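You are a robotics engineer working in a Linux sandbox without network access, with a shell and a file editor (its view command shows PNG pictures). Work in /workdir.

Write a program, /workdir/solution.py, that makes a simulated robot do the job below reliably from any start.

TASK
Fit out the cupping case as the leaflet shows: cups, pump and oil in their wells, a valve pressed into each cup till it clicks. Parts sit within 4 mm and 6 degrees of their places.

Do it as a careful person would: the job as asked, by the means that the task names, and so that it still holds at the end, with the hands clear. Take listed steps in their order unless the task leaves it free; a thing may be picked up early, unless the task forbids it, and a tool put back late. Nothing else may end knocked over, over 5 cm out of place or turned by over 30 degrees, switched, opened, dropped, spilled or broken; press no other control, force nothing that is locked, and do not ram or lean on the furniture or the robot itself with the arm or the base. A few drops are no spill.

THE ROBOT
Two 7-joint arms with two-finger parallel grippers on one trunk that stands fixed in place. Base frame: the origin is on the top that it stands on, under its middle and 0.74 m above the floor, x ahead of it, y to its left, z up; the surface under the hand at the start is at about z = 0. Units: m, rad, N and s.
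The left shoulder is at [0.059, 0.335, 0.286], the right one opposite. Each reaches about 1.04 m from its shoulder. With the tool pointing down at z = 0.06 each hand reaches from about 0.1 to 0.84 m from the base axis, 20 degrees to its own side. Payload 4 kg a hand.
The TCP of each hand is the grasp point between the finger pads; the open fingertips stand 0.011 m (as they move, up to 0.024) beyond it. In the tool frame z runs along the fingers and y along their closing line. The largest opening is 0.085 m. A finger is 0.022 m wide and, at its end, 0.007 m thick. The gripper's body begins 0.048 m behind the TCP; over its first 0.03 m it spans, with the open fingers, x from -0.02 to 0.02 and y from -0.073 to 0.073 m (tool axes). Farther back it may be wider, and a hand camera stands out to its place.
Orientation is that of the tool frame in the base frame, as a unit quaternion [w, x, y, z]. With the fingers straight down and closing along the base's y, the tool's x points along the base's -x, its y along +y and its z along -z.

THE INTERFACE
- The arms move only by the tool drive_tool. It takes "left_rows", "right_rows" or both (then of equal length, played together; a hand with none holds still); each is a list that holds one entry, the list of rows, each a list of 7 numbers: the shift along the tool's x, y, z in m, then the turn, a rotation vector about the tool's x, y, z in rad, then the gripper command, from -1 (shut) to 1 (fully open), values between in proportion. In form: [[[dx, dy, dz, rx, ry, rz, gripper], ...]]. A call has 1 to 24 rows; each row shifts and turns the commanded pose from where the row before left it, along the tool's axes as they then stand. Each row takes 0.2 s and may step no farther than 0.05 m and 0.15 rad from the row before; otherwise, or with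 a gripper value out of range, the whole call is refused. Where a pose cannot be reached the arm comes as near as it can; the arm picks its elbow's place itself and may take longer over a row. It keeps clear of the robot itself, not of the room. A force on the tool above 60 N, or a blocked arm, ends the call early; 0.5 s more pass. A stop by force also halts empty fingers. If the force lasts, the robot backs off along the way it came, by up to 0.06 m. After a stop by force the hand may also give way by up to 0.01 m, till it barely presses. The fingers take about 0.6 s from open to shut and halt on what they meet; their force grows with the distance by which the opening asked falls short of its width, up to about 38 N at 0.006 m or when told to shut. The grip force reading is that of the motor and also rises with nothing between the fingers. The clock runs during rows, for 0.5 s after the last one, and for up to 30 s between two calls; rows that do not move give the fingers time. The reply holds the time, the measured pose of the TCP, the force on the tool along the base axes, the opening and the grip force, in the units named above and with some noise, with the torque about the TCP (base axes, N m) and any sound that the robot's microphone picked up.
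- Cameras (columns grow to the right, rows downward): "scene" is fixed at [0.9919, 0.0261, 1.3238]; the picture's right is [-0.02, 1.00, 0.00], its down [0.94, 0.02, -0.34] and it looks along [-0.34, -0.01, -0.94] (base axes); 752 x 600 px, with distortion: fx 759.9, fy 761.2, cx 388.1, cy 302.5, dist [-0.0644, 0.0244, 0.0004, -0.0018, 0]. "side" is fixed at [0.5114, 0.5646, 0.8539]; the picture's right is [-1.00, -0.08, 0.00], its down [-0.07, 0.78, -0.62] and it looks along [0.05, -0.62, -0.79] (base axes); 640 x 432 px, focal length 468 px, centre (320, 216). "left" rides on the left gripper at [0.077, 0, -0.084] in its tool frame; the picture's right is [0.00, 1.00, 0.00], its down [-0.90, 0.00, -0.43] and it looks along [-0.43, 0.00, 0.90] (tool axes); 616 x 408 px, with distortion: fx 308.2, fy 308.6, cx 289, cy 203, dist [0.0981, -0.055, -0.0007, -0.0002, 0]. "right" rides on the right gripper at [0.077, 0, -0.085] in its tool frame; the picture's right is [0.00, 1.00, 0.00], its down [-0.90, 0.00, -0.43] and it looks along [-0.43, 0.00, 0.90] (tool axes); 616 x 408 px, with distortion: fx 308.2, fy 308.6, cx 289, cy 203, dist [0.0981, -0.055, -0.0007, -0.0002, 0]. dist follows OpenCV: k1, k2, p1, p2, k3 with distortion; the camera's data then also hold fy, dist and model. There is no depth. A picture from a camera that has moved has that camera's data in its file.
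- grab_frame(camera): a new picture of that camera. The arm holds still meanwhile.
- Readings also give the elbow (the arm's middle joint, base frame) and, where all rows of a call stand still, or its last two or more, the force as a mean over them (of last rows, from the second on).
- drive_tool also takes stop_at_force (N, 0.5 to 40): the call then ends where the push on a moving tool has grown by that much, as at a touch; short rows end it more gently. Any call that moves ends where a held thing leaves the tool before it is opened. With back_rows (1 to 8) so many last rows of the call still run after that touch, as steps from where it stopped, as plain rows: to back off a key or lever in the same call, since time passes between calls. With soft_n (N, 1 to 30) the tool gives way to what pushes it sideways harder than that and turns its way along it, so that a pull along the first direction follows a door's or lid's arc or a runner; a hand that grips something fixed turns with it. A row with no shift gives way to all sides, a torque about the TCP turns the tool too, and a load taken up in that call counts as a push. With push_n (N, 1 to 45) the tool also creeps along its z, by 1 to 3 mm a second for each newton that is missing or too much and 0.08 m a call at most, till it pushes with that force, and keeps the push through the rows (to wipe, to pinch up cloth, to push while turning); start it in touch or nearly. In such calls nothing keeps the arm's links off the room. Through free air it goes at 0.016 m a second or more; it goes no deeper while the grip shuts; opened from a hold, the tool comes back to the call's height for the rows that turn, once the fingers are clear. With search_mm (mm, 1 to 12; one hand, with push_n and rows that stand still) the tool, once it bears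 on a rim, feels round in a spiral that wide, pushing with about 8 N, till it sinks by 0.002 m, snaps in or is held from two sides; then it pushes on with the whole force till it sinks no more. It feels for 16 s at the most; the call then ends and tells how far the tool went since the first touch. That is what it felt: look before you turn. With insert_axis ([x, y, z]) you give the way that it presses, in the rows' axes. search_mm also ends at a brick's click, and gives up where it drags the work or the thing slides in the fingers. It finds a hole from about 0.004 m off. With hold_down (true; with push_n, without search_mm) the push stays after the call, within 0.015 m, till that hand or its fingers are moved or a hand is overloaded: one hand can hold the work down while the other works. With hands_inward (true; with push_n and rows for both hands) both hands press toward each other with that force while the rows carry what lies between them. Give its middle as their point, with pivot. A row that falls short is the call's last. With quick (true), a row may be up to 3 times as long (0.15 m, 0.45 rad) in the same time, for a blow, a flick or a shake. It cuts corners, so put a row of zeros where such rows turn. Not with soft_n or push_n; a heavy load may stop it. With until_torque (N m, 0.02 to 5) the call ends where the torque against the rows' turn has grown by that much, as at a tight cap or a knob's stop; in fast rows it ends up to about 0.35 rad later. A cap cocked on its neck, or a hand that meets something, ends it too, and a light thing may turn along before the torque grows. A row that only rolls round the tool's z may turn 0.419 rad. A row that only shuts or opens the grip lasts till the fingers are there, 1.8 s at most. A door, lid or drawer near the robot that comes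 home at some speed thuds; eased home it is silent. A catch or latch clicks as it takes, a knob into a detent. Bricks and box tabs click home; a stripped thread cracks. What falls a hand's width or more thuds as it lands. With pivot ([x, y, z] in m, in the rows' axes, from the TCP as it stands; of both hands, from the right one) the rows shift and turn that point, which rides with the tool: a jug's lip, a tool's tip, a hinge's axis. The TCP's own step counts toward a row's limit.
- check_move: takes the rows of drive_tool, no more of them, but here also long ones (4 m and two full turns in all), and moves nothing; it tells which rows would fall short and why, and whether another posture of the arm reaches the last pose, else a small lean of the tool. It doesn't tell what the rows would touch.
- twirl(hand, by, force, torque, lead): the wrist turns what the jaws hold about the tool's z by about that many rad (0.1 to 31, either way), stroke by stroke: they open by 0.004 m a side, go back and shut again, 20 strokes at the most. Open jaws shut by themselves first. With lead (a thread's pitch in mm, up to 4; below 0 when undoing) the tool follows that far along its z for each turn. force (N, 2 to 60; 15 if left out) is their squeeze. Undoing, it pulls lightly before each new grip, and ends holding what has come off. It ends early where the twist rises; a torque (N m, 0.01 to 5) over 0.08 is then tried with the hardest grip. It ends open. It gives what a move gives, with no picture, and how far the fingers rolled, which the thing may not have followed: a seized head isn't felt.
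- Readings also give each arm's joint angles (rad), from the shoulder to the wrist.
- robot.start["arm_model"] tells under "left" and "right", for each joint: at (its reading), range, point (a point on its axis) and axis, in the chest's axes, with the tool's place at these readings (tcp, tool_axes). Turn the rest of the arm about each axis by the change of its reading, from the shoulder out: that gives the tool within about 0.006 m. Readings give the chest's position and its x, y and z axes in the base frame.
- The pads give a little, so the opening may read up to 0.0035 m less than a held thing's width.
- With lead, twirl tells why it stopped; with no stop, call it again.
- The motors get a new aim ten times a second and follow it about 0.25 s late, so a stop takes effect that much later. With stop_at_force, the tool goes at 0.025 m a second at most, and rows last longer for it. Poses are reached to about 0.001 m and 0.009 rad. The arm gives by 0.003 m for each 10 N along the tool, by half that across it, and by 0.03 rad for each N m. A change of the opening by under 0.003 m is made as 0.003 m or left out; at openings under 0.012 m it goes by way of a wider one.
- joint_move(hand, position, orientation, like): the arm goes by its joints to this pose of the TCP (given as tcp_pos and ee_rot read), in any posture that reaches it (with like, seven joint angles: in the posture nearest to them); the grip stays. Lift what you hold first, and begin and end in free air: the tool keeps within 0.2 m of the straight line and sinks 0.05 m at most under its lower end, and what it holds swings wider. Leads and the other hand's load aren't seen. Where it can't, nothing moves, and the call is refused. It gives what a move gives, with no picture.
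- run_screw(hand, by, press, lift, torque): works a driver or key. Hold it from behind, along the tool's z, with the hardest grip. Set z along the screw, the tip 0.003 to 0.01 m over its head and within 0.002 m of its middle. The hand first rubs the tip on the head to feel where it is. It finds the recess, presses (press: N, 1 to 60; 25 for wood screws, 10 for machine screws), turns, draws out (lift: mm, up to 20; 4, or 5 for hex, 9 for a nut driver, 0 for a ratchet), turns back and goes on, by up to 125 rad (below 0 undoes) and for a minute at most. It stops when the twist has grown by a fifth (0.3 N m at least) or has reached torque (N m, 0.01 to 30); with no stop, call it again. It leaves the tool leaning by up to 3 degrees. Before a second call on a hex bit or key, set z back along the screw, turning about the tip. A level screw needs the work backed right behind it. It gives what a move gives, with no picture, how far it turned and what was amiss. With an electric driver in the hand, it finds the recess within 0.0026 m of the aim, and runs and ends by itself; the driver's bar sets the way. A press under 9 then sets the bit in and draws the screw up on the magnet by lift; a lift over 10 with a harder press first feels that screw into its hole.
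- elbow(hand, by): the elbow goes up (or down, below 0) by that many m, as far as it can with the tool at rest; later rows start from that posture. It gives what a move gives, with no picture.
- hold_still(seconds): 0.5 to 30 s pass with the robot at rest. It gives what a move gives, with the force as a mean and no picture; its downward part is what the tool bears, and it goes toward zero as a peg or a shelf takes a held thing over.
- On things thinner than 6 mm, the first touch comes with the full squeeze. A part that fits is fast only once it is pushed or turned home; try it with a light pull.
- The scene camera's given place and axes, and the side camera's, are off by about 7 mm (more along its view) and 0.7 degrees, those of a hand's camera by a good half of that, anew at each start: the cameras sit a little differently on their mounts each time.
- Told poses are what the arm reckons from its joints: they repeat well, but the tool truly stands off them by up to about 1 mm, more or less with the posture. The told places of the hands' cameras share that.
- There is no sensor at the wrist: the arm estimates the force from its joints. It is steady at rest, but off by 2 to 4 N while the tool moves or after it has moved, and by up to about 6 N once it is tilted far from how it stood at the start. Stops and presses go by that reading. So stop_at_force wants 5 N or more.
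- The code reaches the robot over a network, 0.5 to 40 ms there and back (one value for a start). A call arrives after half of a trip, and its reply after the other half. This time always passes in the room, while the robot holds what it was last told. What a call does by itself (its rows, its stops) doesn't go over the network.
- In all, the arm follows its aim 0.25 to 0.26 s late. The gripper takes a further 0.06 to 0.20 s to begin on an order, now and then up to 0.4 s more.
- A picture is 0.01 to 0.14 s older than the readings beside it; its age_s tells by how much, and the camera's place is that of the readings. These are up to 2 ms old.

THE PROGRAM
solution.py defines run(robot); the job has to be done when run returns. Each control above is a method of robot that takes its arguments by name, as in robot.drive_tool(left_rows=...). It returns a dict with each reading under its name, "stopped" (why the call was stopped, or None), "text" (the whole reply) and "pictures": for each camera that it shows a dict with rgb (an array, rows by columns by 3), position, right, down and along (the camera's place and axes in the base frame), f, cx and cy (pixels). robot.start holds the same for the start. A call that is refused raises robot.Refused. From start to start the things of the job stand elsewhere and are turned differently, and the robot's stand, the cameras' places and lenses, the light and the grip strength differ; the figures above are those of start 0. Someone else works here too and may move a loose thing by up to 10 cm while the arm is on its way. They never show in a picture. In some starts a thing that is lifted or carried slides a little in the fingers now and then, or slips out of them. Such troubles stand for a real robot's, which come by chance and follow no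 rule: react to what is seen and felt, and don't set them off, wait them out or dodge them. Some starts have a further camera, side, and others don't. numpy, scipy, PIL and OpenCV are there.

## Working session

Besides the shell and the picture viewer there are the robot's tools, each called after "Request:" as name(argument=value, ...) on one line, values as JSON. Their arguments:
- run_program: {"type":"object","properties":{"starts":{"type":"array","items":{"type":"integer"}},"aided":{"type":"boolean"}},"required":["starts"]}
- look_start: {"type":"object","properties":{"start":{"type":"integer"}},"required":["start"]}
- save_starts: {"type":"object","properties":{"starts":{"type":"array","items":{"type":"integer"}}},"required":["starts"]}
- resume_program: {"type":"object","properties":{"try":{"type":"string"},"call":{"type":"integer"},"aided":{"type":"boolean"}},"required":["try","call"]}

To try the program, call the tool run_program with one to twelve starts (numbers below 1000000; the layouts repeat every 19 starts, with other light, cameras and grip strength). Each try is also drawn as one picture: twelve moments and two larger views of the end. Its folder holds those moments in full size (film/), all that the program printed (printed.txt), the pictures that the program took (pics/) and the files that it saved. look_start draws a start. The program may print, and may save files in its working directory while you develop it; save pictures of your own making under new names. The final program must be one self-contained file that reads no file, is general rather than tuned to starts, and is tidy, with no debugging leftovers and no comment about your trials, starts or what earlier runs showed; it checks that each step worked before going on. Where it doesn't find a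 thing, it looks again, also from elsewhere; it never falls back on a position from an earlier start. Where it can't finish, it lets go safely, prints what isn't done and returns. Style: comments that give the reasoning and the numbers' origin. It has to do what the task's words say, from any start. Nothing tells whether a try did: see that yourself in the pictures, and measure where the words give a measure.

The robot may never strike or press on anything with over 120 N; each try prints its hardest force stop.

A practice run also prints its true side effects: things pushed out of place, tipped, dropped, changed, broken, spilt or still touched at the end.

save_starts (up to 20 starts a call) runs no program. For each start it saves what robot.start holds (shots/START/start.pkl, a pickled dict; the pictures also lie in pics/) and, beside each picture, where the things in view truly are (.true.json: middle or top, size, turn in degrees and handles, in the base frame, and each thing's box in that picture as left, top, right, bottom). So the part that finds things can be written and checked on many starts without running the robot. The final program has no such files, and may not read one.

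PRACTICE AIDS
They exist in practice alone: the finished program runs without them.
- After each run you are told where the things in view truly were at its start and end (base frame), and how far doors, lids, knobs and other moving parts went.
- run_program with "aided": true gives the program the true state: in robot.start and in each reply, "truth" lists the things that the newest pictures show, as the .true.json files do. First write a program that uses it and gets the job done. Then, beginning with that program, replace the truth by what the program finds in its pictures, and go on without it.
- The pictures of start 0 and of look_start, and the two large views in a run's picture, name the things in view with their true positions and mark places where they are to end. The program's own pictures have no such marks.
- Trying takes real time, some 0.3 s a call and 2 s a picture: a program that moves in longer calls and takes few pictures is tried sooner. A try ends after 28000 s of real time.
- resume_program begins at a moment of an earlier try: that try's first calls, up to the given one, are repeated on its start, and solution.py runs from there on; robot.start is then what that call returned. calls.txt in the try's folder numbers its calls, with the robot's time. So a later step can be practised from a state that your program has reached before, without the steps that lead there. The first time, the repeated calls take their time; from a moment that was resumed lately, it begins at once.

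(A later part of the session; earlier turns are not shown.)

```bash
cd /workdir && ls -la . src dev && wc -l src/*
```

```text
.:
total 100
drwxr-xr-x  9 agent agent  4096 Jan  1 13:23 .
drwxr-xr-x 22 root  root   4096 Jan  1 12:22 ..
drwxr-xr-x  2 agent agent  4096 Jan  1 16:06 dev
drwxr-xr-x  2 agent agent  4096 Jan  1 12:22 pics
drwxr-xr-x 19 agent agent  4096 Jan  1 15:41 runs
drwxr-xr-x 41 agent agent  4096 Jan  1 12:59 shots
-rw-r--r--  1 agent agent 54853 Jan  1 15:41 solution.py
drwxr-xr-x  2 agent agent  4096 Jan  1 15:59 src
drwxr-xr-x  3 agent agent  4096 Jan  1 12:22 start0
-rw-r--r--  1 agent agent  1080 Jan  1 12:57 tab.py
drwxr-xr-x  2 agent agent  4096 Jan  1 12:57 v

dev:
total 92
drwxr-xr-x 2 agent agent 4096 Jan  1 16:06 .
drwxr-xr-x 9 agent agent 4096 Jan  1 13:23 ..
-rw-r--r-- 1 agent agent 2436 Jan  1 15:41 aided.py
-rw-r--r-- 1 agent agent  469 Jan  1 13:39 build.py
-rw-r--r-- 1 agent agent  946 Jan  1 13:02 cam0.py
-rw-r--r-- 1 agent agent 4810 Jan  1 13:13 casefit.py
-rw-r--r-- 1 agent agent 3025 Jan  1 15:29 hook.py
-rw-r--r-- 1 agent agent  199 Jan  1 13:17 lg.py
-rw-r--r-- 1 agent agent 3423 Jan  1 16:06 lib.py
-rw-r--r-- 1 agent agent  683 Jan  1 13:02 mont.py
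-rw-r--r-- 1 agent agent 2005 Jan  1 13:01 mot.py
-rw-r--r-- 1 agent agent 3509 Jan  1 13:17 mot2.py
-rw-r--r-- 1 agent agent 2882 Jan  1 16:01 mounts.pkl
-rw-r--r-- 1 agent agent 1020 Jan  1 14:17 press.py
-rw-r--r-- 1 agent agent 1385 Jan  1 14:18 resume.py
-rw-r--r-- 1 agent agent  397 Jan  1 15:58 sum.py
-rw-r--r-- 1 agent agent 1559 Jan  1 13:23 t1.py
-rw-r--r-- 1 agent agent  922 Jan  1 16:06 t_cal.py
-rw-r--r-- 1 agent agent 1481 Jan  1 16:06 t_fit.py
-rw-r--r-- 1 agent agent 1556 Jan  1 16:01 t_shape.py
-rw-r--r-- 1 agent agent 2574 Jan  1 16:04 t_shape2.py
-rw-r--r-- 1 agent agent  612 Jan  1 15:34 xp.py

src:
total 88
drwxr-xr-x 2 agent agent  4096 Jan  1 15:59 .
drwxr-xr-x 9 agent agent  4096 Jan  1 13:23 ..
-rw-r--r-- 1 agent agent   187 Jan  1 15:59 00_head.py
-rw-r--r-- 1 agent agent  2003 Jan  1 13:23 10_geom.py
-rw-r--r-- 1 agent agent 13460 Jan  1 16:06 20_view.py
-rw-r--r-- 1 agent agent  5883 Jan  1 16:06 30_things.py
-rw-r--r-- 1 agent agent  4766 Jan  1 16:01 40_find.py
-rw-r--r-- 1 agent agent  5649 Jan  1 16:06 45_fit.py
-rw-r--r-- 1 agent agent 10018 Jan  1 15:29 50_arm.py
-rw-r--r-- 1 agent agent  8047 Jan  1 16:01 60_plan.py
-rw-r--r-- 1 agent agent  9686 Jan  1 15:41 70_job.py
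    9 src/00_head.py
   70 src/10_geom.py
  251 src/20_view.py
  112 src/30_things.py
   83 src/40_find.py
  111 src/45_fit.py
  195 src/50_arm.py
  151 src/60_plan.py
  218 src/70_job.py
 1200 total
```

```bash
cd /workdir && cat src/00_head.py src/10_geom.py src/20_view.py
```

```text
"""Fit out the cupping case."""
import copy
import itertools

import cv2
import numpy as np
from scipy.optimize import linear_sum_assignment
from scipy.spatial.transform import Rotation

# ----------------------------------------------------------------------------------------------
# Geometry
# ----------------------------------------------------------------------------------------------

UP = np.array([0.0, 0.0, 1.0])


def unit(vectors):
    return vectors / (np.linalg.norm(vectors, axis=-1, keepdims=True) + 1e-12)


def wrap(angle):
    return (angle + np.pi) % (2 * np.pi) - np.pi


def turn(rotvec):
    return cv2.Rodrigues(np.asarray(rotvec, float))[0]


def level(heading):
    """The level unit vector at this angle from the base's x."""
    return np.array([np.cos(heading), np.sin(heading), 0.0])


def bearing(vector):
    return np.arctan2(vector[1], vector[0])


def apart(a, b):
    """Distance in plan."""
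    return float(np.hypot(a[0] - b[0], a[1] - b[1]))


class Pose:
    """A place and an orientation."""

    def __init__(self, pos, rot=np.eye(3)):
        self.pos, self.rot = np.array(pos, float), rot

    @staticmethod
    def flat(x, y, yaw):
        return Pose((x, y, 0.0), turn(yaw * UP))

    @staticmethod
    def along(pos, axis):
        """A pose for a turned part, whose roll about its axis doesn't matter."""
        side = unit(np.cross((0.0, 1.0, 0.0) if abs(axis[2]) > 0.7 else UP, axis))
        return Pose(pos, np.column_stack([side, np.cross(axis, side), axis]))

    @property
    def axis(self):
        return self.rot[:, 2]

    def apply(self, points):
        return np.asarray(points) @ self.rot.T + self.pos

    def local(self, points):
        return (np.asarray(points) - self.pos) @ self.rot

    def inverse(self):
        return Pose(-self.pos @ self.rot, self.rot.T)

    def __matmul__(self, other):
        return Pose(self.apply(other.pos), self.rot @ other.rot)


def finger_tip(opening):
    """How far the fingertips stand beyond the TCP. They swing on 57 mm links, which gives the
    stated 11 mm when open and 24 mm when shut."""
    return -0.0329 + np.sqrt(0.0572 ** 2 - (min(opening, 0.085) / 2 - 0.0058) ** 2)
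# ----------------------------------------------------------------------------------------------
# Pictures and contour fitting
# ----------------------------------------------------------------------------------------------

DARK = 12.0  # added to pixel values, to keep the grain of the darkest ones down

# Weights on the logarithms of red, green and blue.
LIGHT = np.array([1, 1, 1], np.float32) / 3
BLUE = np.array([-1, 0, 1], np.float32)
CYAN = np.array([-1, 0.5, 0.5], np.float32)
YELLOW = np.array([0.5, 0.5, -1], np.float32)
GREEN = np.array([-0.5, 1, -0.5], np.float32)
RED = np.array([1, -1, 0], np.float32)
ANY = np.zeros(3, np.float32)


def finger_blocks(opening):
    """Corner points (tool frame) of convex blocks that cover both fingers and their linkage."""
    gap, tip = opening / 2, finger_tip(opening)
    pad = [(0.011, gap, tip), (0.011, gap + 0.007, tip),
           (0.011, gap, tip - 0.038), (0.011, gap + 0.007, tip - 0.038)]
    link = [(0.011, gap + 0.006, tip - 0.004), (0.014, gap + 0.016, tip - 0.016),
            (0.014, gap + 0.004, tip - 0.040), (0.020, gap + 0.034, tip - 0.042),
            (0.020, min(gap + 0.004, 0.02), -0.055), (0.020, 0.075, -0.055)]
    return [np.array([(sx * x, sy * y, z) for x, y, z in block for sx in (-1, 1)])
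            for block in (pad, link) for sy in (-1, 1)]


class View:
    """One picture with its camera. A hand's view also knows where that hand stood."""

    def __init__(self, picture, tool=None, opening=None, mount=np.zeros(6)):
        self.rgb = np.asarray(picture["rgb"], np.float32)
        # In logarithms a colour step is the same in shade and light and under any colour cast.
        self.log = np.log(self.rgb + DARK)
        self.smoothed = {}
        self.focal = np.array([picture["f"], picture.get("fy", picture["f"])])
        self.centre = np.array([picture["cx"], picture["cy"]])
        self.dist = np.array(picture.get("dist", np.zeros(5)), float)
        axes = np.column_stack([picture["right"], picture["down"], picture["along"]])
        self.told = np.array(picture["position"], float), Rotation.from_matrix(axes).as_matrix()
        self.tool, self.opening = tool, opening
        self.remount(mount)
        self.find_free()

    def remount(self, mount):
        """Correct the told camera by a shift and a turn, both in the tool's axes."""
        axes = np.eye(3) if self.tool is None else self.tool.rot
        self.pos = self.told[0] + axes @ mount[:3]
        self.rot = turn(axes @ mount[3:]) @ self.told[1]

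    def find_free(self):
        """Mark the pixels that the hand's own fingers leave free."""
        self.free = np.ones(self.rgb.shape[:2], np.uint8)
        if self.tool is not None:
            for block in finger_blocks(self.opening):
                self.free[self.cover(self.tool.apply(block))] = 0
            self.free = cv2.erode(self.free, np.ones((5, 5), np.uint8))

    def flat(self, points):
        """Undistorted picture coordinates, in which straight lines stay straight."""
        local = (points - self.pos) @ self.rot
        return local[..., :2] / np.maximum(local[..., 2:], 1e-3)

    def project(self, points):
        xy = self.flat(points)
        x, y = xy[..., 0], xy[..., 1]
        k1, k2, p1, p2, k3 = self.dist
        r2 = np.minimum(x * x + y * y, 1.8)  # past the corners the polynomial would fold back
        gain = 1 + r2 * (k1 + r2 * (k2 + r2 * k3))
        bent = np.stack([x * gain + 2 * p1 * x * y + p2 * (r2 + 2 * x * x),
                         y * gain + 2 * p2 * x * y + p1 * (r2 + 2 * y * y)], -1)
        return np.clip(bent * self.focal + self.centre, -5000, 5000)

    def on_plane(self, pixels, z):
        """Where the rays through these pixels meet the level plane at height z."""
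        matrix = np.array([[self.focal[0], 0, self.centre[0]], [0, self.focal[1], self.centre[1]], [0, 0, 1]])
        xy = cv2.undistortPoints(np.asarray(pixels, float).reshape(-1, 1, 2), matrix, self.dist)[:, 0]
        rays = np.c_[xy, np.ones(len(xy))] @ self.rot.T
        return self.pos + rays * ((z - self.pos[2]) / np.minimum(rays[:, 2], -1e-3))[:, None]

    def cover(self, points):
        """Mask of the pixels inside the outline of the convex body with these corners."""
        hull = points[cv2.convexHull(self.flat(points).astype(np.float32), returnPoints=False)[:, 0]]
        share = np.linspace(0, 1, 12, endpoint=False)[None, :, None]
        border = hull[:, None] * (1 - share) + np.roll(hull, -1, 0)[:, None] * share
        mask = np.zeros(self.rgb.shape[:2], np.uint8)
        cv2.fillPoly(mask, [np.round(self.project(border.reshape(-1, 3))).astype(np.int32)], 1)
        return mask > 0

    def sample(self, image, pixels, how=cv2.INTER_LINEAR):
        """Values of an image at a 2-D array of pixel places; zero outside the picture."""
        pixels = pixels.astype(np.float32)
        return cv2.remap(image, pixels[..., 0], pixels[..., 1], how)

    def smooth(self, blur):
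        if blur not in self.smoothed:
            self.smoothed[blur] = cv2.GaussianBlur(self.log, (0, 0), blur)
        return self.smoothed[blur]

    def free_at(self, pixels):
        return self.sample(self.free, pixels, cv2.INTER_NEAREST) > 0

    def sees(self, points):
        """Which of these points fall on free pixels."""
        return self.free_at(self.project(points)[:, None])[:, 0]

    def without(self, bodies):
        """The same view, with the pixels of some convex bodies no longer free."""
        view = copy.copy(self)
        hidden = np.zeros_like(self.free)
        for corners in bodies:
            if ((corners - self.pos) @ self.rot[:, 2]).min() > 0.01:
                hidden |= self.cover(corners)
        view.free = self.free & ~cv2.dilate(hidden, np.ones((3, 3), np.uint8))
        return view


class Edges:
    """The edges that a model at some pose should show in a view.

    Each edge is a run of points in the model's frame, their directions, a point on its inner
    side, and the weights of the colour measure that is higher there. Without weights any change
    of colour counts. A step of 1 in a measure is just clear of the pictures' grain.
    """

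    def __init__(self, view, pose, runs):
        points, directions, inner, weights = (
            np.vstack([np.broadcast_to(run[k], run[0].shape) for run in runs]) for k in range(4))
        world = pose.apply(points)
        pixels = view.project(world)
        along = unit(view.project(world + 1e-4 * directions @ pose.rot.T) - pixels)
        normals = np.c_[along[:, 1], -along[:, 0]]
        normals *= np.sign(((pixels - view.project(pose.apply(inner))) * normals).sum(1))[:, None]
        self.view, self.points, self.pixels, self.along = view, points, pixels, along
        self.normals, self.weights = normals, weights.astype(np.float32)

    def strength(self, steps):
        """How clear the expected edges are, from colour steps with one column for each point."""
        return np.where(self.weights.any(1), (steps * self.weights).sum(-1), np.linalg.norm(steps, axis=-1) * 7)

    def rate(self, poses, blur):
        """For each pose, how much of the edges the picture shows within about blur pixels."""
        view, image = self.view, self.view.smooth(blur / 2)
        pixels = view.project(self.points @ np.array([pose.rot.T for pose in poses])
                              + np.array([pose.pos for pose in poses])[:, None])
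        inside, outside = pixels - blur * self.normals, pixels + blur * self.normals
        seen = view.free_at(inside) & view.free_at(outside)
        strength = self.strength(view.sample(image, inside) - view.sample(image, outside))
        # The rating saturates, so that many faint edges outweigh a few strong ones.
        return (seen * strength / (np.abs(strength) + 1.5)).sum(1) / np.sqrt(len(self.points) * (seen.sum(1) + 1))

    def measure(self, reach):
        """Move each point's pixel to the strongest edge within reach along its normal."""
        offsets = np.arange(-reach - 1.5, reach + 1.6, 0.5)
        lines = self.pixels + offsets[:, None, None] * self.normals
        colours = sum(self.view.sample(self.view.rgb, lines + k * self.along) for k in (-1, 0, 1)) / 3
        # One divisor for a whole line, since a logarithm would draw the edge to its dark side.
        strength = self.strength((colours[:-4] - colours[4:]) / (colours.mean(0) + DARK))
        best = strength[1:-1].argmax(0) + 1
        a, b, c = (strength[best + k, np.arange(len(best))] for k in (-1, 0, 1))
        between = np.clip(0.5 * (a - c) / np.minimum(a - 2 * b + c, -1e-6), -1, 1)
        self.pixels = self.pixels + (offsets[best + 2] + 0.5 * between)[:, None] * self.normals
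        self.seen = self.view.free_at(lines).all(0)
        self.found = self.seen & (b >= np.maximum(a, c)) & (b > 0.6)
        return self

    def misses(self, pose):
        """By how many pixels the model at this pose misses the edges that were found."""
        at = self.found
        return ((self.view.project(pose.apply(self.points[at])) - self.pixels[at]) * self.normals[at]).sum(1)


def search(view, model, arrange, options, blur):
    """Of these rows of parameters, the one for which a model best matches the edges in a view.
    model(view, pose) gives the model's Edges, and arrange(x) its pose for parameters x."""
    ratings = model(view, arrange(options.mean(0))).rate([arrange(x) for x in options], blur)
    return options[ratings.argmax()]


def refine(views, model, arrange, spread, reaches, x=None):
    """Fit a model to the edges in some views, looking for them ever closer by (reaches, in pixels).
    The parameters are expected within about spread of zero. Gives them, how many points lie on an
    edge, and what share of those in sight that is."""
    x, spread = np.zeros(len(spread)) if x is None else x, np.array(spread)
    for reach in reaches:
        edges = [model(view, arrange(x)).measure(reach) for view in views]

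        def misses(values):
            pose = arrange(values)
            return np.concatenate([some.misses(pose) for some in edges])

        for _ in range(4):  # Gauss-Newton steps, in which far edges count for little
            now = misses(x)
            slopes = np.column_stack([(misses(x + step) - now) * 100 for step in np.diag(spread) / 100])
            weights = 1 / (1 + (now / (0.3 + reach / 6)) ** 2)
            prior = 0.3 + len(now) / 40  # neighbouring points err alike, so they don't count singly
            x = x - spread * np.linalg.solve(slopes.T * weights @ slopes + prior * np.eye(len(x)),
                                             slopes.T @ (weights * now) + prior * x / spread)
    hits = int((np.abs(misses(x)) < 1).sum())
    return x, hits, hits / (sum(some.seen.sum() for some in edges) + 1)


def outline(view, pose, kind):
    """Runs of points, 2 pixels apart, along the outlines that a part's pieces have in a view."""
    camera = pose.local(view.pos)[2]
    flats = [(view.flat(pose.apply(points)) * view.focal).astype(np.float32) for points in kind.pieces]
    pieces = list(zip(kind.pieces, kind.colours, flats, (cv2.convexHull(f, returnPoints=False)[:, 0] for f in flats)))
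    runs = []
    for k, (points, colour, flat, hull) in enumerate(pieces):
        ring = np.r_[hull, hull[0]]
        arc = np.r_[0, np.cumsum(np.linalg.norm(np.diff(flat[ring], axis=0), axis=1) + 1e-6)]
        at = np.linspace(0, arc[-1], int(np.clip(arc[-1] / 2, 12, 200)), endpoint=False)
        edge = np.searchsorted(arc, at, "right") - 1
        share = ((at - arc[edge]) / (arc[edge + 1] - arc[edge]))[:, None]
        a, b = ring[edge], ring[edge + 1]
        keep = np.ones(len(at), bool)
        for j, (_, other_colour, other, corners) in enumerate(pieces):
            # An outline doesn't show behind another piece, nor before one of its own colour.
            behind = camera > points[:, 2].max() if j > k else camera < points[:, 2].min()
            if j != k and (behind or np.array_equal(colour, other_colour)):
                keep &= inside_by(other[corners], flat[a] * (1 - share) + flat[b] * share) < -0.7
        runs.append(((points[a] * (1 - share) + points[b] * share)[keep], unit(points[b] - points[a])[keep],
                     points.mean(0), colour))
    return runs


def inside_by(corners, points):
    """How far points lie inside a convex polygon whose corners run as cv2.convexHull gives them."""
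    sides = unit(np.roll(corners, -1, 0) - corners)
    away = points[:, None] - corners
    return (sides[:, 0] * away[..., 1] - sides[:, 1] * away[..., 0]).min(1)


def circle(centre, radius, count):
    """Points and directions of a level circle, and its middle."""
    angle = np.linspace(0, 2 * np.pi, count, endpoint=False)
    out = np.c_[np.cos(angle), np.sin(angle), np.zeros(count)]
    return centre + radius * out, np.cross(UP, out), np.array(centre)


def rectangle(centre, half, spacing, margin):
    """The same for the sides of a level rectangle, short of its corners by a margin."""
    points, directions = [], []
    for k, sign in itertools.product((0, 1), (-1, 1)):
        along, out = np.eye(3)[1 - k], sign * np.eye(3)[k]
        ends = half[1 - k] - margin
        at = np.linspace(-ends, ends, int(2 * ends / spacing) + 1)[:, None]
        points.append(centre + half[k] * out + at * along)
        directions.append(np.tile(along, (len(at), 1)))
    return np.vstack(points), np.vstack(directions), np.array(centre)
```

```bash
cd /workdir && cat src/30_things.py src/40_find.py src/45_fit.py
```

```text
# ----------------------------------------------------------------------------------------------
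# The things of the job. All sizes are in metres and were measured on the things themselves.
# ----------------------------------------------------------------------------------------------

class Kind:
    """A sort of part. Each is a turned shape: convex pieces along its z, each given by the colour
    measure in which it stands out and by the (height, radius) points of its side."""

    def __init__(self, name, shape, squeeze, tips, width=None):
        self.name = name
        self.colours = [colour for colour, _ in shape]
        self.pieces = [np.vstack([circle((0, 0, z), r, 48)[0] for z, r in side]) for _, side in shape]
        corners = np.array([point for _, side in shape for point in side])
        self.top, self.radius = corners.max(0)
        heights = np.linspace(corners[0, 0], self.top, 40)
        self.profile = heights, np.interp(heights, *corners.T)
        self.width = width or 2 * self.radius   # where it is held
        self.squeeze = squeeze  # by how much less than its width the fingers are told to open
        self.tips = tips        # height of the fingertips over its foot (the pump's: its axis)


NECK, BORE = 0.0085, 0.0043  # outer and inner radius of a cup's neck


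def cup_shape(radius):
    dome = [(0.031 + 0.0183 * np.sin(a), 0.0087 + (radius - 0.0087) * np.cos(a))
            for a in np.linspace(0, np.pi / 2, 8)]
    return [(25 * CYAN, [(0.0, radius)] + dome), (25 * CYAN, [(0.0495, NECK), (0.058, NECK)])]


VALVE_SHAPE = [(4 * YELLOW, [(0.007, 0.0072), (0.0188, 0.0072)]),                   # head; below it the stem
               (4 * YELLOW, [(0.021, 0.0044), (0.0258, 0.0044)])]                   # knob
OIL_SHAPE = [(ANY, [(0.0, 0.013), (0.002, 0.015), (0.046, 0.015)]),                 # label
             (6 * RED, [(0.046, 0.015), (0.0517, 0.015), (0.057, 0.009)]),       # shoulder
             (-4 * LIGHT, [(0.060, 0.0093), (0.0747, 0.0093)])]                     # cap
PUMP_SHAPE = [(ANY, [(-0.0742, 0.009), (-0.057, 0.009)]),                           # nozzle
              (8 * GREEN, [(-0.057, 0.0107), (-0.055, 0.0127), (0.044, 0.0127), (0.046, 0.0107)]),
              (ANY, [(0.0595, 0.0127), (0.0737, 0.0127)])]                          # knob

# A squeeze of 3 mm is about 19 N, enough for a plastic cup. Wells are 11.4 mm deep, so fingertips
# 17 mm over a part's foot stay clear of the foam. A valve is held by its knob with the full grip,
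# the fingertips just over its shoulder, so that they can push on that. The pump's slot is as deep
# as the pump's radius, so the fingertips reach only just past the barrel's widest line.
LARGE = Kind("large cup", cup_shape(0.026), 0.003, 0.017)
MEDIUM = Kind("medium cup", cup_shape(0.0215), 0.003, 0.017)
SMALL = Kind("small cup", cup_shape(0.017), 0.003, 0.017)
VALVE = Kind("valve", VALVE_SHAPE, 0.009, 0.0195, width=0.009)
OIL = Kind("oil", OIL_SHAPE, 0.004, 0.022)
PUMP = Kind("pump", PUMP_SHAPE, 0.005, -0.004, width=0.026)
CUPS = (LARGE, MEDIUM, SMALL)

TRAY_TOP = 0.004
RACK_TOP = 0.005    # where a valve's foot stands in its rack

# The case in its own frame: x runs from the large wells toward the lettering.
CASE_HALF = np.array([0.145, 0.110])
CASE_TOP, FOAM_TOP, WELL_FLOOR = 0.022, 0.0204, 0.009
PLAY = 0.0012       # between a part and the wall of its well
CUP_WELLS = [(kind, x, y) for kind, x in zip(CUPS, (-0.094, -0.016, 0.056)) for y in (0.066, -0.008)]
OIL_WELL = (OIL, 0.112, 0.029)
SLOT, SLOT_HALF = np.array([-0.025, -0.074]), np.array([0.0765, 0.0142])
STEM = 0.007        # a valve is home when its stem is this far down the cup's neck

# The leaflet is a board that leans back at 60 degrees on a stand; x points out of its face.
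LEAFLET_HALF, LEAFLET_TOP, LEAFLET_RUN = np.array([0.0965, 0.21]), 0.265, 0.153


class Part:
    """A part and where it is: the pose of its foot (the pump's: of its middle, z to the knob)."""

    def __init__(self, kind, pose):
        self.kind, self.pose = kind, pose

    def bodies(self):
        return [self.pose.apply(points) for points in self.kind.pieces]

    def gaps(self, points):
        """Distances of points from the part; below zero inside it."""
        local = self.pose.local(points)
        z, r = local[:, 2], np.hypot(local[:, 0], local[:, 1])
        heights, radii = self.kind.profile
        beside = np.maximum(r[:, None] - radii, 0)
        inside = r < np.interp(z, heights, radii, left=0, right=0)
        return np.where(inside, -0.001, np.sqrt(((z[:, None] - heights) ** 2 + beside ** 2).min(1)))


def corner_gap(*excess):
    """Distance from a block, from how far a point lies beyond each of its faces."""
    excess = np.array(excess)
    return np.linalg.norm(np.maximum(excess, 0), axis=0) + np.minimum(excess.max(0), 0)


def case_gaps(case, points):
    local = case.local(points)
    return corner_gap(*(np.abs(local[:, :2]) - CASE_HALF).T, local[:, 2] - CASE_TOP)


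def leaflet_gaps(leaflet, points):
    """Distances from the wedge that the leaflet and its stand fill."""
    x, y, z = leaflet.local(points).T
    face = unit(np.array([LEAFLET_TOP, LEAFLET_RUN]))
    section = np.maximum.reduce([(x - LEAFLET_HALF[0]) * face[0] + z * face[1],
                                 -x - LEAFLET_HALF[0], z - LEAFLET_TOP])
    return corner_gap(section, np.abs(y) - LEAFLET_HALF[1])


# The places in the leaflet's order, in the case's frame: cups from large to small, the valves,
# the oil, and last the pump with its nozzle toward the large cups.
SEATS = ([Part(kind, Pose((x, y, WELL_FLOOR))) for kind, x, y in CUP_WELLS]
         + [Part(VALVE, Pose((x, y, WELL_FLOOR + kind.top - STEM))) for kind, x, y in CUP_WELLS]
         + [Part(OIL, Pose((*OIL_WELL[1:], WELL_FLOOR))),
            Part(PUMP, Pose.along((*SLOT, WELL_FLOOR + PUMP.width / 2), level(0.0)))])
# ----------------------------------------------------------------------------------------------
# Finding the case and the leaflet anywhere on the table
# ----------------------------------------------------------------------------------------------

def grid(*axes):
    return np.stack(np.meshgrid(*axes, indexing="ij"), -1).reshape(-1, len(axes))


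def blurred(view, colour, size):
    """One colour measure of a view, smoothed over about that size at the table's distance."""
    return cv2.GaussianBlur(view.log @ colour, (0, 0), size * view.focal[0] / view.pos[2])


def likeness(view, image, points, pattern, places):
    """For each place (x, y, yaw) of a pattern of points, its correlation with the picture.
    What is out of sight counts against the place only mildly."""
    result = []
    for some in np.array_split(places, len(places) // 2000 + 1):
        cos, sin = np.cos(some[:, 2:]), np.sin(some[:, 2:])
        x, y, z = points.T
        pixels = view.project(np.stack([some[:, :1] + cos * x - sin * y, some[:, 1:2] + sin * x + cos * y,
                                        np.broadcast_to(z, (len(some), len(z)))], -1))
        seen = view.sample(view.free, pixels, cv2.INTER_NEAREST) > 0
        count = seen.sum(1, keepdims=True) + 1e-6
        a, b = ((values - (values * seen).sum(1, keepdims=True) / count) * seen
                for values in (view.sample(image, pixels), pattern))
        floor = 0.03 ** 2 * count[:, 0]  # so that the grain of a plain surface doesn't correlate
        result.append((a * b).sum(1) / np.sqrt(((a * a).sum(1) + floor) * (b * b).sum(1) + 1e-9)
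                      * np.sqrt(seen.mean(1)))
    return np.concatenate(result)


def climb(rate, places, step):
    """From each of these places go uphill in ever smaller steps; give the best and its rating."""
    around = grid(*[(-1, 0, 1)] * 3) * step
    for scale in (1, 1, 0.5, 0.5, 0.25, 0.25, 0.12, 0.12, 0.06):
        options = places[:, None] + scale * around
        ratings = rate(options.reshape(-1, 3)).reshape(len(places), -1)
        places = options[np.arange(len(places)), ratings.argmax(1)]
    best = ratings.max(1).argmax()
    return Pose.flat(*places[best]), ratings[best].max()


def table_places(view, step, yaws):
    """Places within the arms' reach that a view shows."""
    xy = grid(np.arange(0.0, 0.9, step), np.arange(-0.7, 0.7, step))
    xy = xy[view.sees(np.c_[xy, np.zeros(len(xy))]) | view.sees(np.c_[xy, np.full(len(xy), 0.1)])]
    return np.c_[np.repeat(xy, len(yaws), 0), np.tile(yaws, len(xy))]


def well_depths(xy):
    """How far points of the case's top lie inside the nearest well or the slot."""
    wells = [kind.radius + PLAY - np.hypot(*(xy - (x, y)).T) for kind, x, y in CUP_WELLS + [OIL_WELL]]
    return np.max(wells + [(SLOT_HALF - np.abs(xy - SLOT)).min(1)], 0)


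def find_case(view):
    """The case's pose to about a centimetre, and how sure that is (0 to 1). The case is a bluish
    rectangle on the wood; its bluer wells tell which way round it lies."""
    edge = grid(np.linspace(-0.165, 0.165, 10), np.linspace(-0.13, 0.13, 8))
    edge_pattern = (np.abs(edge) < CASE_HALF).all(1).astype(float)
    top = grid(np.linspace(-0.132, 0.132, 29), np.linspace(-0.098, 0.098, 22))
    top_pattern = np.clip(well_depths(top) / 0.006, -1, 1)
    edge, top = np.c_[edge, np.full(len(edge), 0.011)], np.c_[top, np.full(len(top), 0.015)]
    coarse, fine = blurred(view, BLUE, 0.008), blurred(view, BLUE, 0.003)
    places = table_places(view, 0.02, np.arange(0, np.pi, np.pi / 15))
    places = places[np.argsort(-likeness(view, coarse, edge, edge_pattern, places))[:25]]
    return climb(lambda options: 0.3 * likeness(view, coarse, edge, edge_pattern, options)
                 + 0.7 * likeness(view, fine, top, top_pattern, options),
                 np.vstack([places, places + (0, 0, np.pi)]), (0.01, 0.01, 0.09))


def find_leaflet(view):
    """The leaflet's pose and how sure that is. It shows three rows of three drawings on white;
    the first and the last two are the darkest."""
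    across, up = grid(np.linspace(-0.2, 0.2, 19), np.linspace(0.04, 0.86, 12)).T
    drawings = zip(grid((0.72, 0.42, 0.155), (-0.133, 0.0, 0.133)), (2.2, 1, 1, 1, 1, 1, 1, 2.2, 2.2))
    pattern = -sum(shade * np.exp(-((across - y) / 0.046) ** 4 - ((up - z) / 0.095) ** 4) for (z, y), shade in drawings)
    points = np.c_[LEAFLET_HALF[0] - LEAFLET_RUN * up, across, LEAFLET_TOP * up]
    image = blurred(view, LIGHT, 0.006)
    places = table_places(view, 0.025, np.arange(0, 2 * np.pi, np.pi / 15))
    places = places[np.argsort(-likeness(view, image, points[::2], pattern[::2], places))[:30]]
    return climb(lambda options: likeness(view, image, points, pattern, options), places, (0.012, 0.012, 0.1))
# ----------------------------------------------------------------------------------------------
# Measuring the case and the parts by their edges
# ----------------------------------------------------------------------------------------------

def well_edges(view, pose):
    """A well's far wall is a dark band between the foam and the floor; at its near rim the grey
    foam meets the blue floor."""
    rims = [circle((x, y, FOAM_TOP), kind.radius + PLAY, 48) for kind, x, y in CUP_WELLS + [OIL_WELL]]
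    rims.append(rectangle((*SLOT, FOAM_TOP), SLOT_HALF, 0.003, 0.004))
    camera, deep = pose.local(view.pos), (FOAM_TOP - WELL_FLOOR) * UP
    runs = []
    for points, directions, middle in rims:
        out = np.cross(directions, UP)
        out *= np.sign(((points - middle) * out).sum(1))[:, None]
        rays = points - camera
        wall = (rays * out).sum(1) * deep[2] * view.focal[0] / (rays * rays).sum(1)  # its width in pixels
        far, near = wall > 3, wall < -1
        runs += [(points[far], directions[far], middle, -8 * LIGHT),
                 (points[far] - deep, directions[far], middle - deep, 8 * LIGHT),
                 (points[near], directions[near], middle, 10 * BLUE)]
    return runs


def case_edges(view, pose):
    """The wells, and the blue rim where it stands against what lies beyond."""
    points, directions, middle = rectangle((0, 0, 0.0208), CASE_HALF, 0.003, 0.012)
    beyond = ((points - pose.local(view.pos)) * points * (1 - np.abs(directions)))[:, :2].sum(1) > 0
    return Edges(view, pose, well_edges(view, pose) + [(points[beyond], directions[beyond], middle, 6 * BLUE)])


def part_edges(kind, on_case=False):
    """The model of a kind of part. Against the dark case a cup is lighter rather than bluer, the
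    face of its neck shows, and the foam hides what is below it."""
    def model(view, pose):
        runs = outline(view, pose, kind)
        if on_case and kind in CUPS:
            runs = [(*runs[0][:3], 12 * LIGHT), (*circle(kind.top * UP, NECK, 48), 12 * LIGHT),
                    (*circle(kind.top * UP, BORE, 32), -12 * LIGHT)]
        if on_case:
            runs = [(points[shown], directions[shown], *rest) for points, directions, *rest in runs
                    for shown in [pose.apply(points)[:, 2] > FOAM_TOP]]
        return Edges(view, pose, runs)
    return model


def shifting(pose):
    """Poses near this one, for parameters that are a shift in x, y, z and a turn in plan."""
    return lambda x: Pose(pose.pos + x[:3], turn(x[3] * UP) @ pose.rot)


def shifts(reach, step, yaws=(0.0,)):
    """Parameters for shifting() that cover a square in plan."""
    along = np.arange(-round(reach / step), round(reach / step) + 1) * step
    return grid(along, along, [0.0], yaws)


def pixel_size(view, pos):
    return np.linalg.norm(pos - view.pos) / view.focal[0]


def calibrate(views, case):
    """How a hand's camera sits on its mount, and where the case is, from views of the empty case."""
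    def arrange(x):
        for view in views:
            view.remount(x[:6])
        return shifting(case)((*x[6:8], 0.0, x[8]))

    x, hits, share = refine(views, case_edges, arrange, [0.004] * 3 + [0.008] * 3 + [0.01, 0.01, 0.03],
                            (12, 9, 6, 4, 3, 2, 2))
    note("calibrated", hits, share, x[:6] * 1e3)
    return x[:6], arrange(x), share


def fit_case(view, case, parts):
    """The case's pose from what a view shows of it beside these parts; None if it isn't about there."""
    view, arrange = view.without(body for part in parts for body in part.bodies()), shifting(case)
    x = search(view, case_edges, arrange, shifts(0.005, 0.001), 2)
    x, hits, share = refine([view], case_edges, arrange, (0.003, 0.003, 0.0002, 0.01), (4, 2, 2), x)
    note("case", x * 1e3, hits, share)
    return arrange(x) if hits > 25 and share > 0.55 else None


def fit_part(views, part, on_case=False):
    """A standing or lying part's pose from views of it; None if the last doesn't show it about there.
    Two views from different distances tell its height as well."""
    model, arrange = part_edges(part.kind, on_case), shifting(part.pose)
    x = search(views[-1], model, arrange, shifts(0.004, 0.001), 2)
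    height = 0.002 if len(views) > 1 and part.kind is not VALVE else 0.0003
    x, hits, share = refine(views, model, arrange, (0.003, 0.003, height, 0.03), (4, 2, 2), x)
    rating = model(views[-1], arrange(x)).rate([arrange(x)], 1.5)[0]
    note("part", x * 1e3, hits, share, rating)
    return arrange(x) if rating > 0.2 else None


def fit_held(view, load):
    """The pose of the part in the fingers, in the tool's frame. Flat pads leave it free only to
    slide along them and to swivel between them."""
    pads = np.array([0.0, 0.0, finger_tip(view.opening) - 0.006])
    model = part_edges(load.kind, on_case=True)

    def arrange(x):
        rot = turn((0.0, x[3], x[4]))
        return view.tool @ Pose(pads + x[:3] + rot @ (load.pose.pos - pads), rot @ load.pose.rot)

    still = refine([view], model, arrange, (0.0005, 0.001, 0.0003, 0.006, 0.01), (4, 2, 2))
    x = search(view, model, arrange, grid(np.linspace(-0.006, 0.006, 9), [still[0][1]], np.linspace(-0.003, 0.015, 13),
                                          np.linspace(-0.3, 0.3, 17), [0.0]), 3)
    slid = refine([view], model, arrange, (0.003, 0.001, 0.005, 0.15, 0.01), (4, 3, 2, 2), x)
    note("held", still[0] * 1e3, still[1:], slid[0] * 1e3, slid[1:])
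    # One view tells depth poorly, so a slide is believed only if it fits clearly better.
    return view.tool.inverse() @ arrange(slid[0] if slid[1] > 1.15 * still[1] + 3 else still[0])
```

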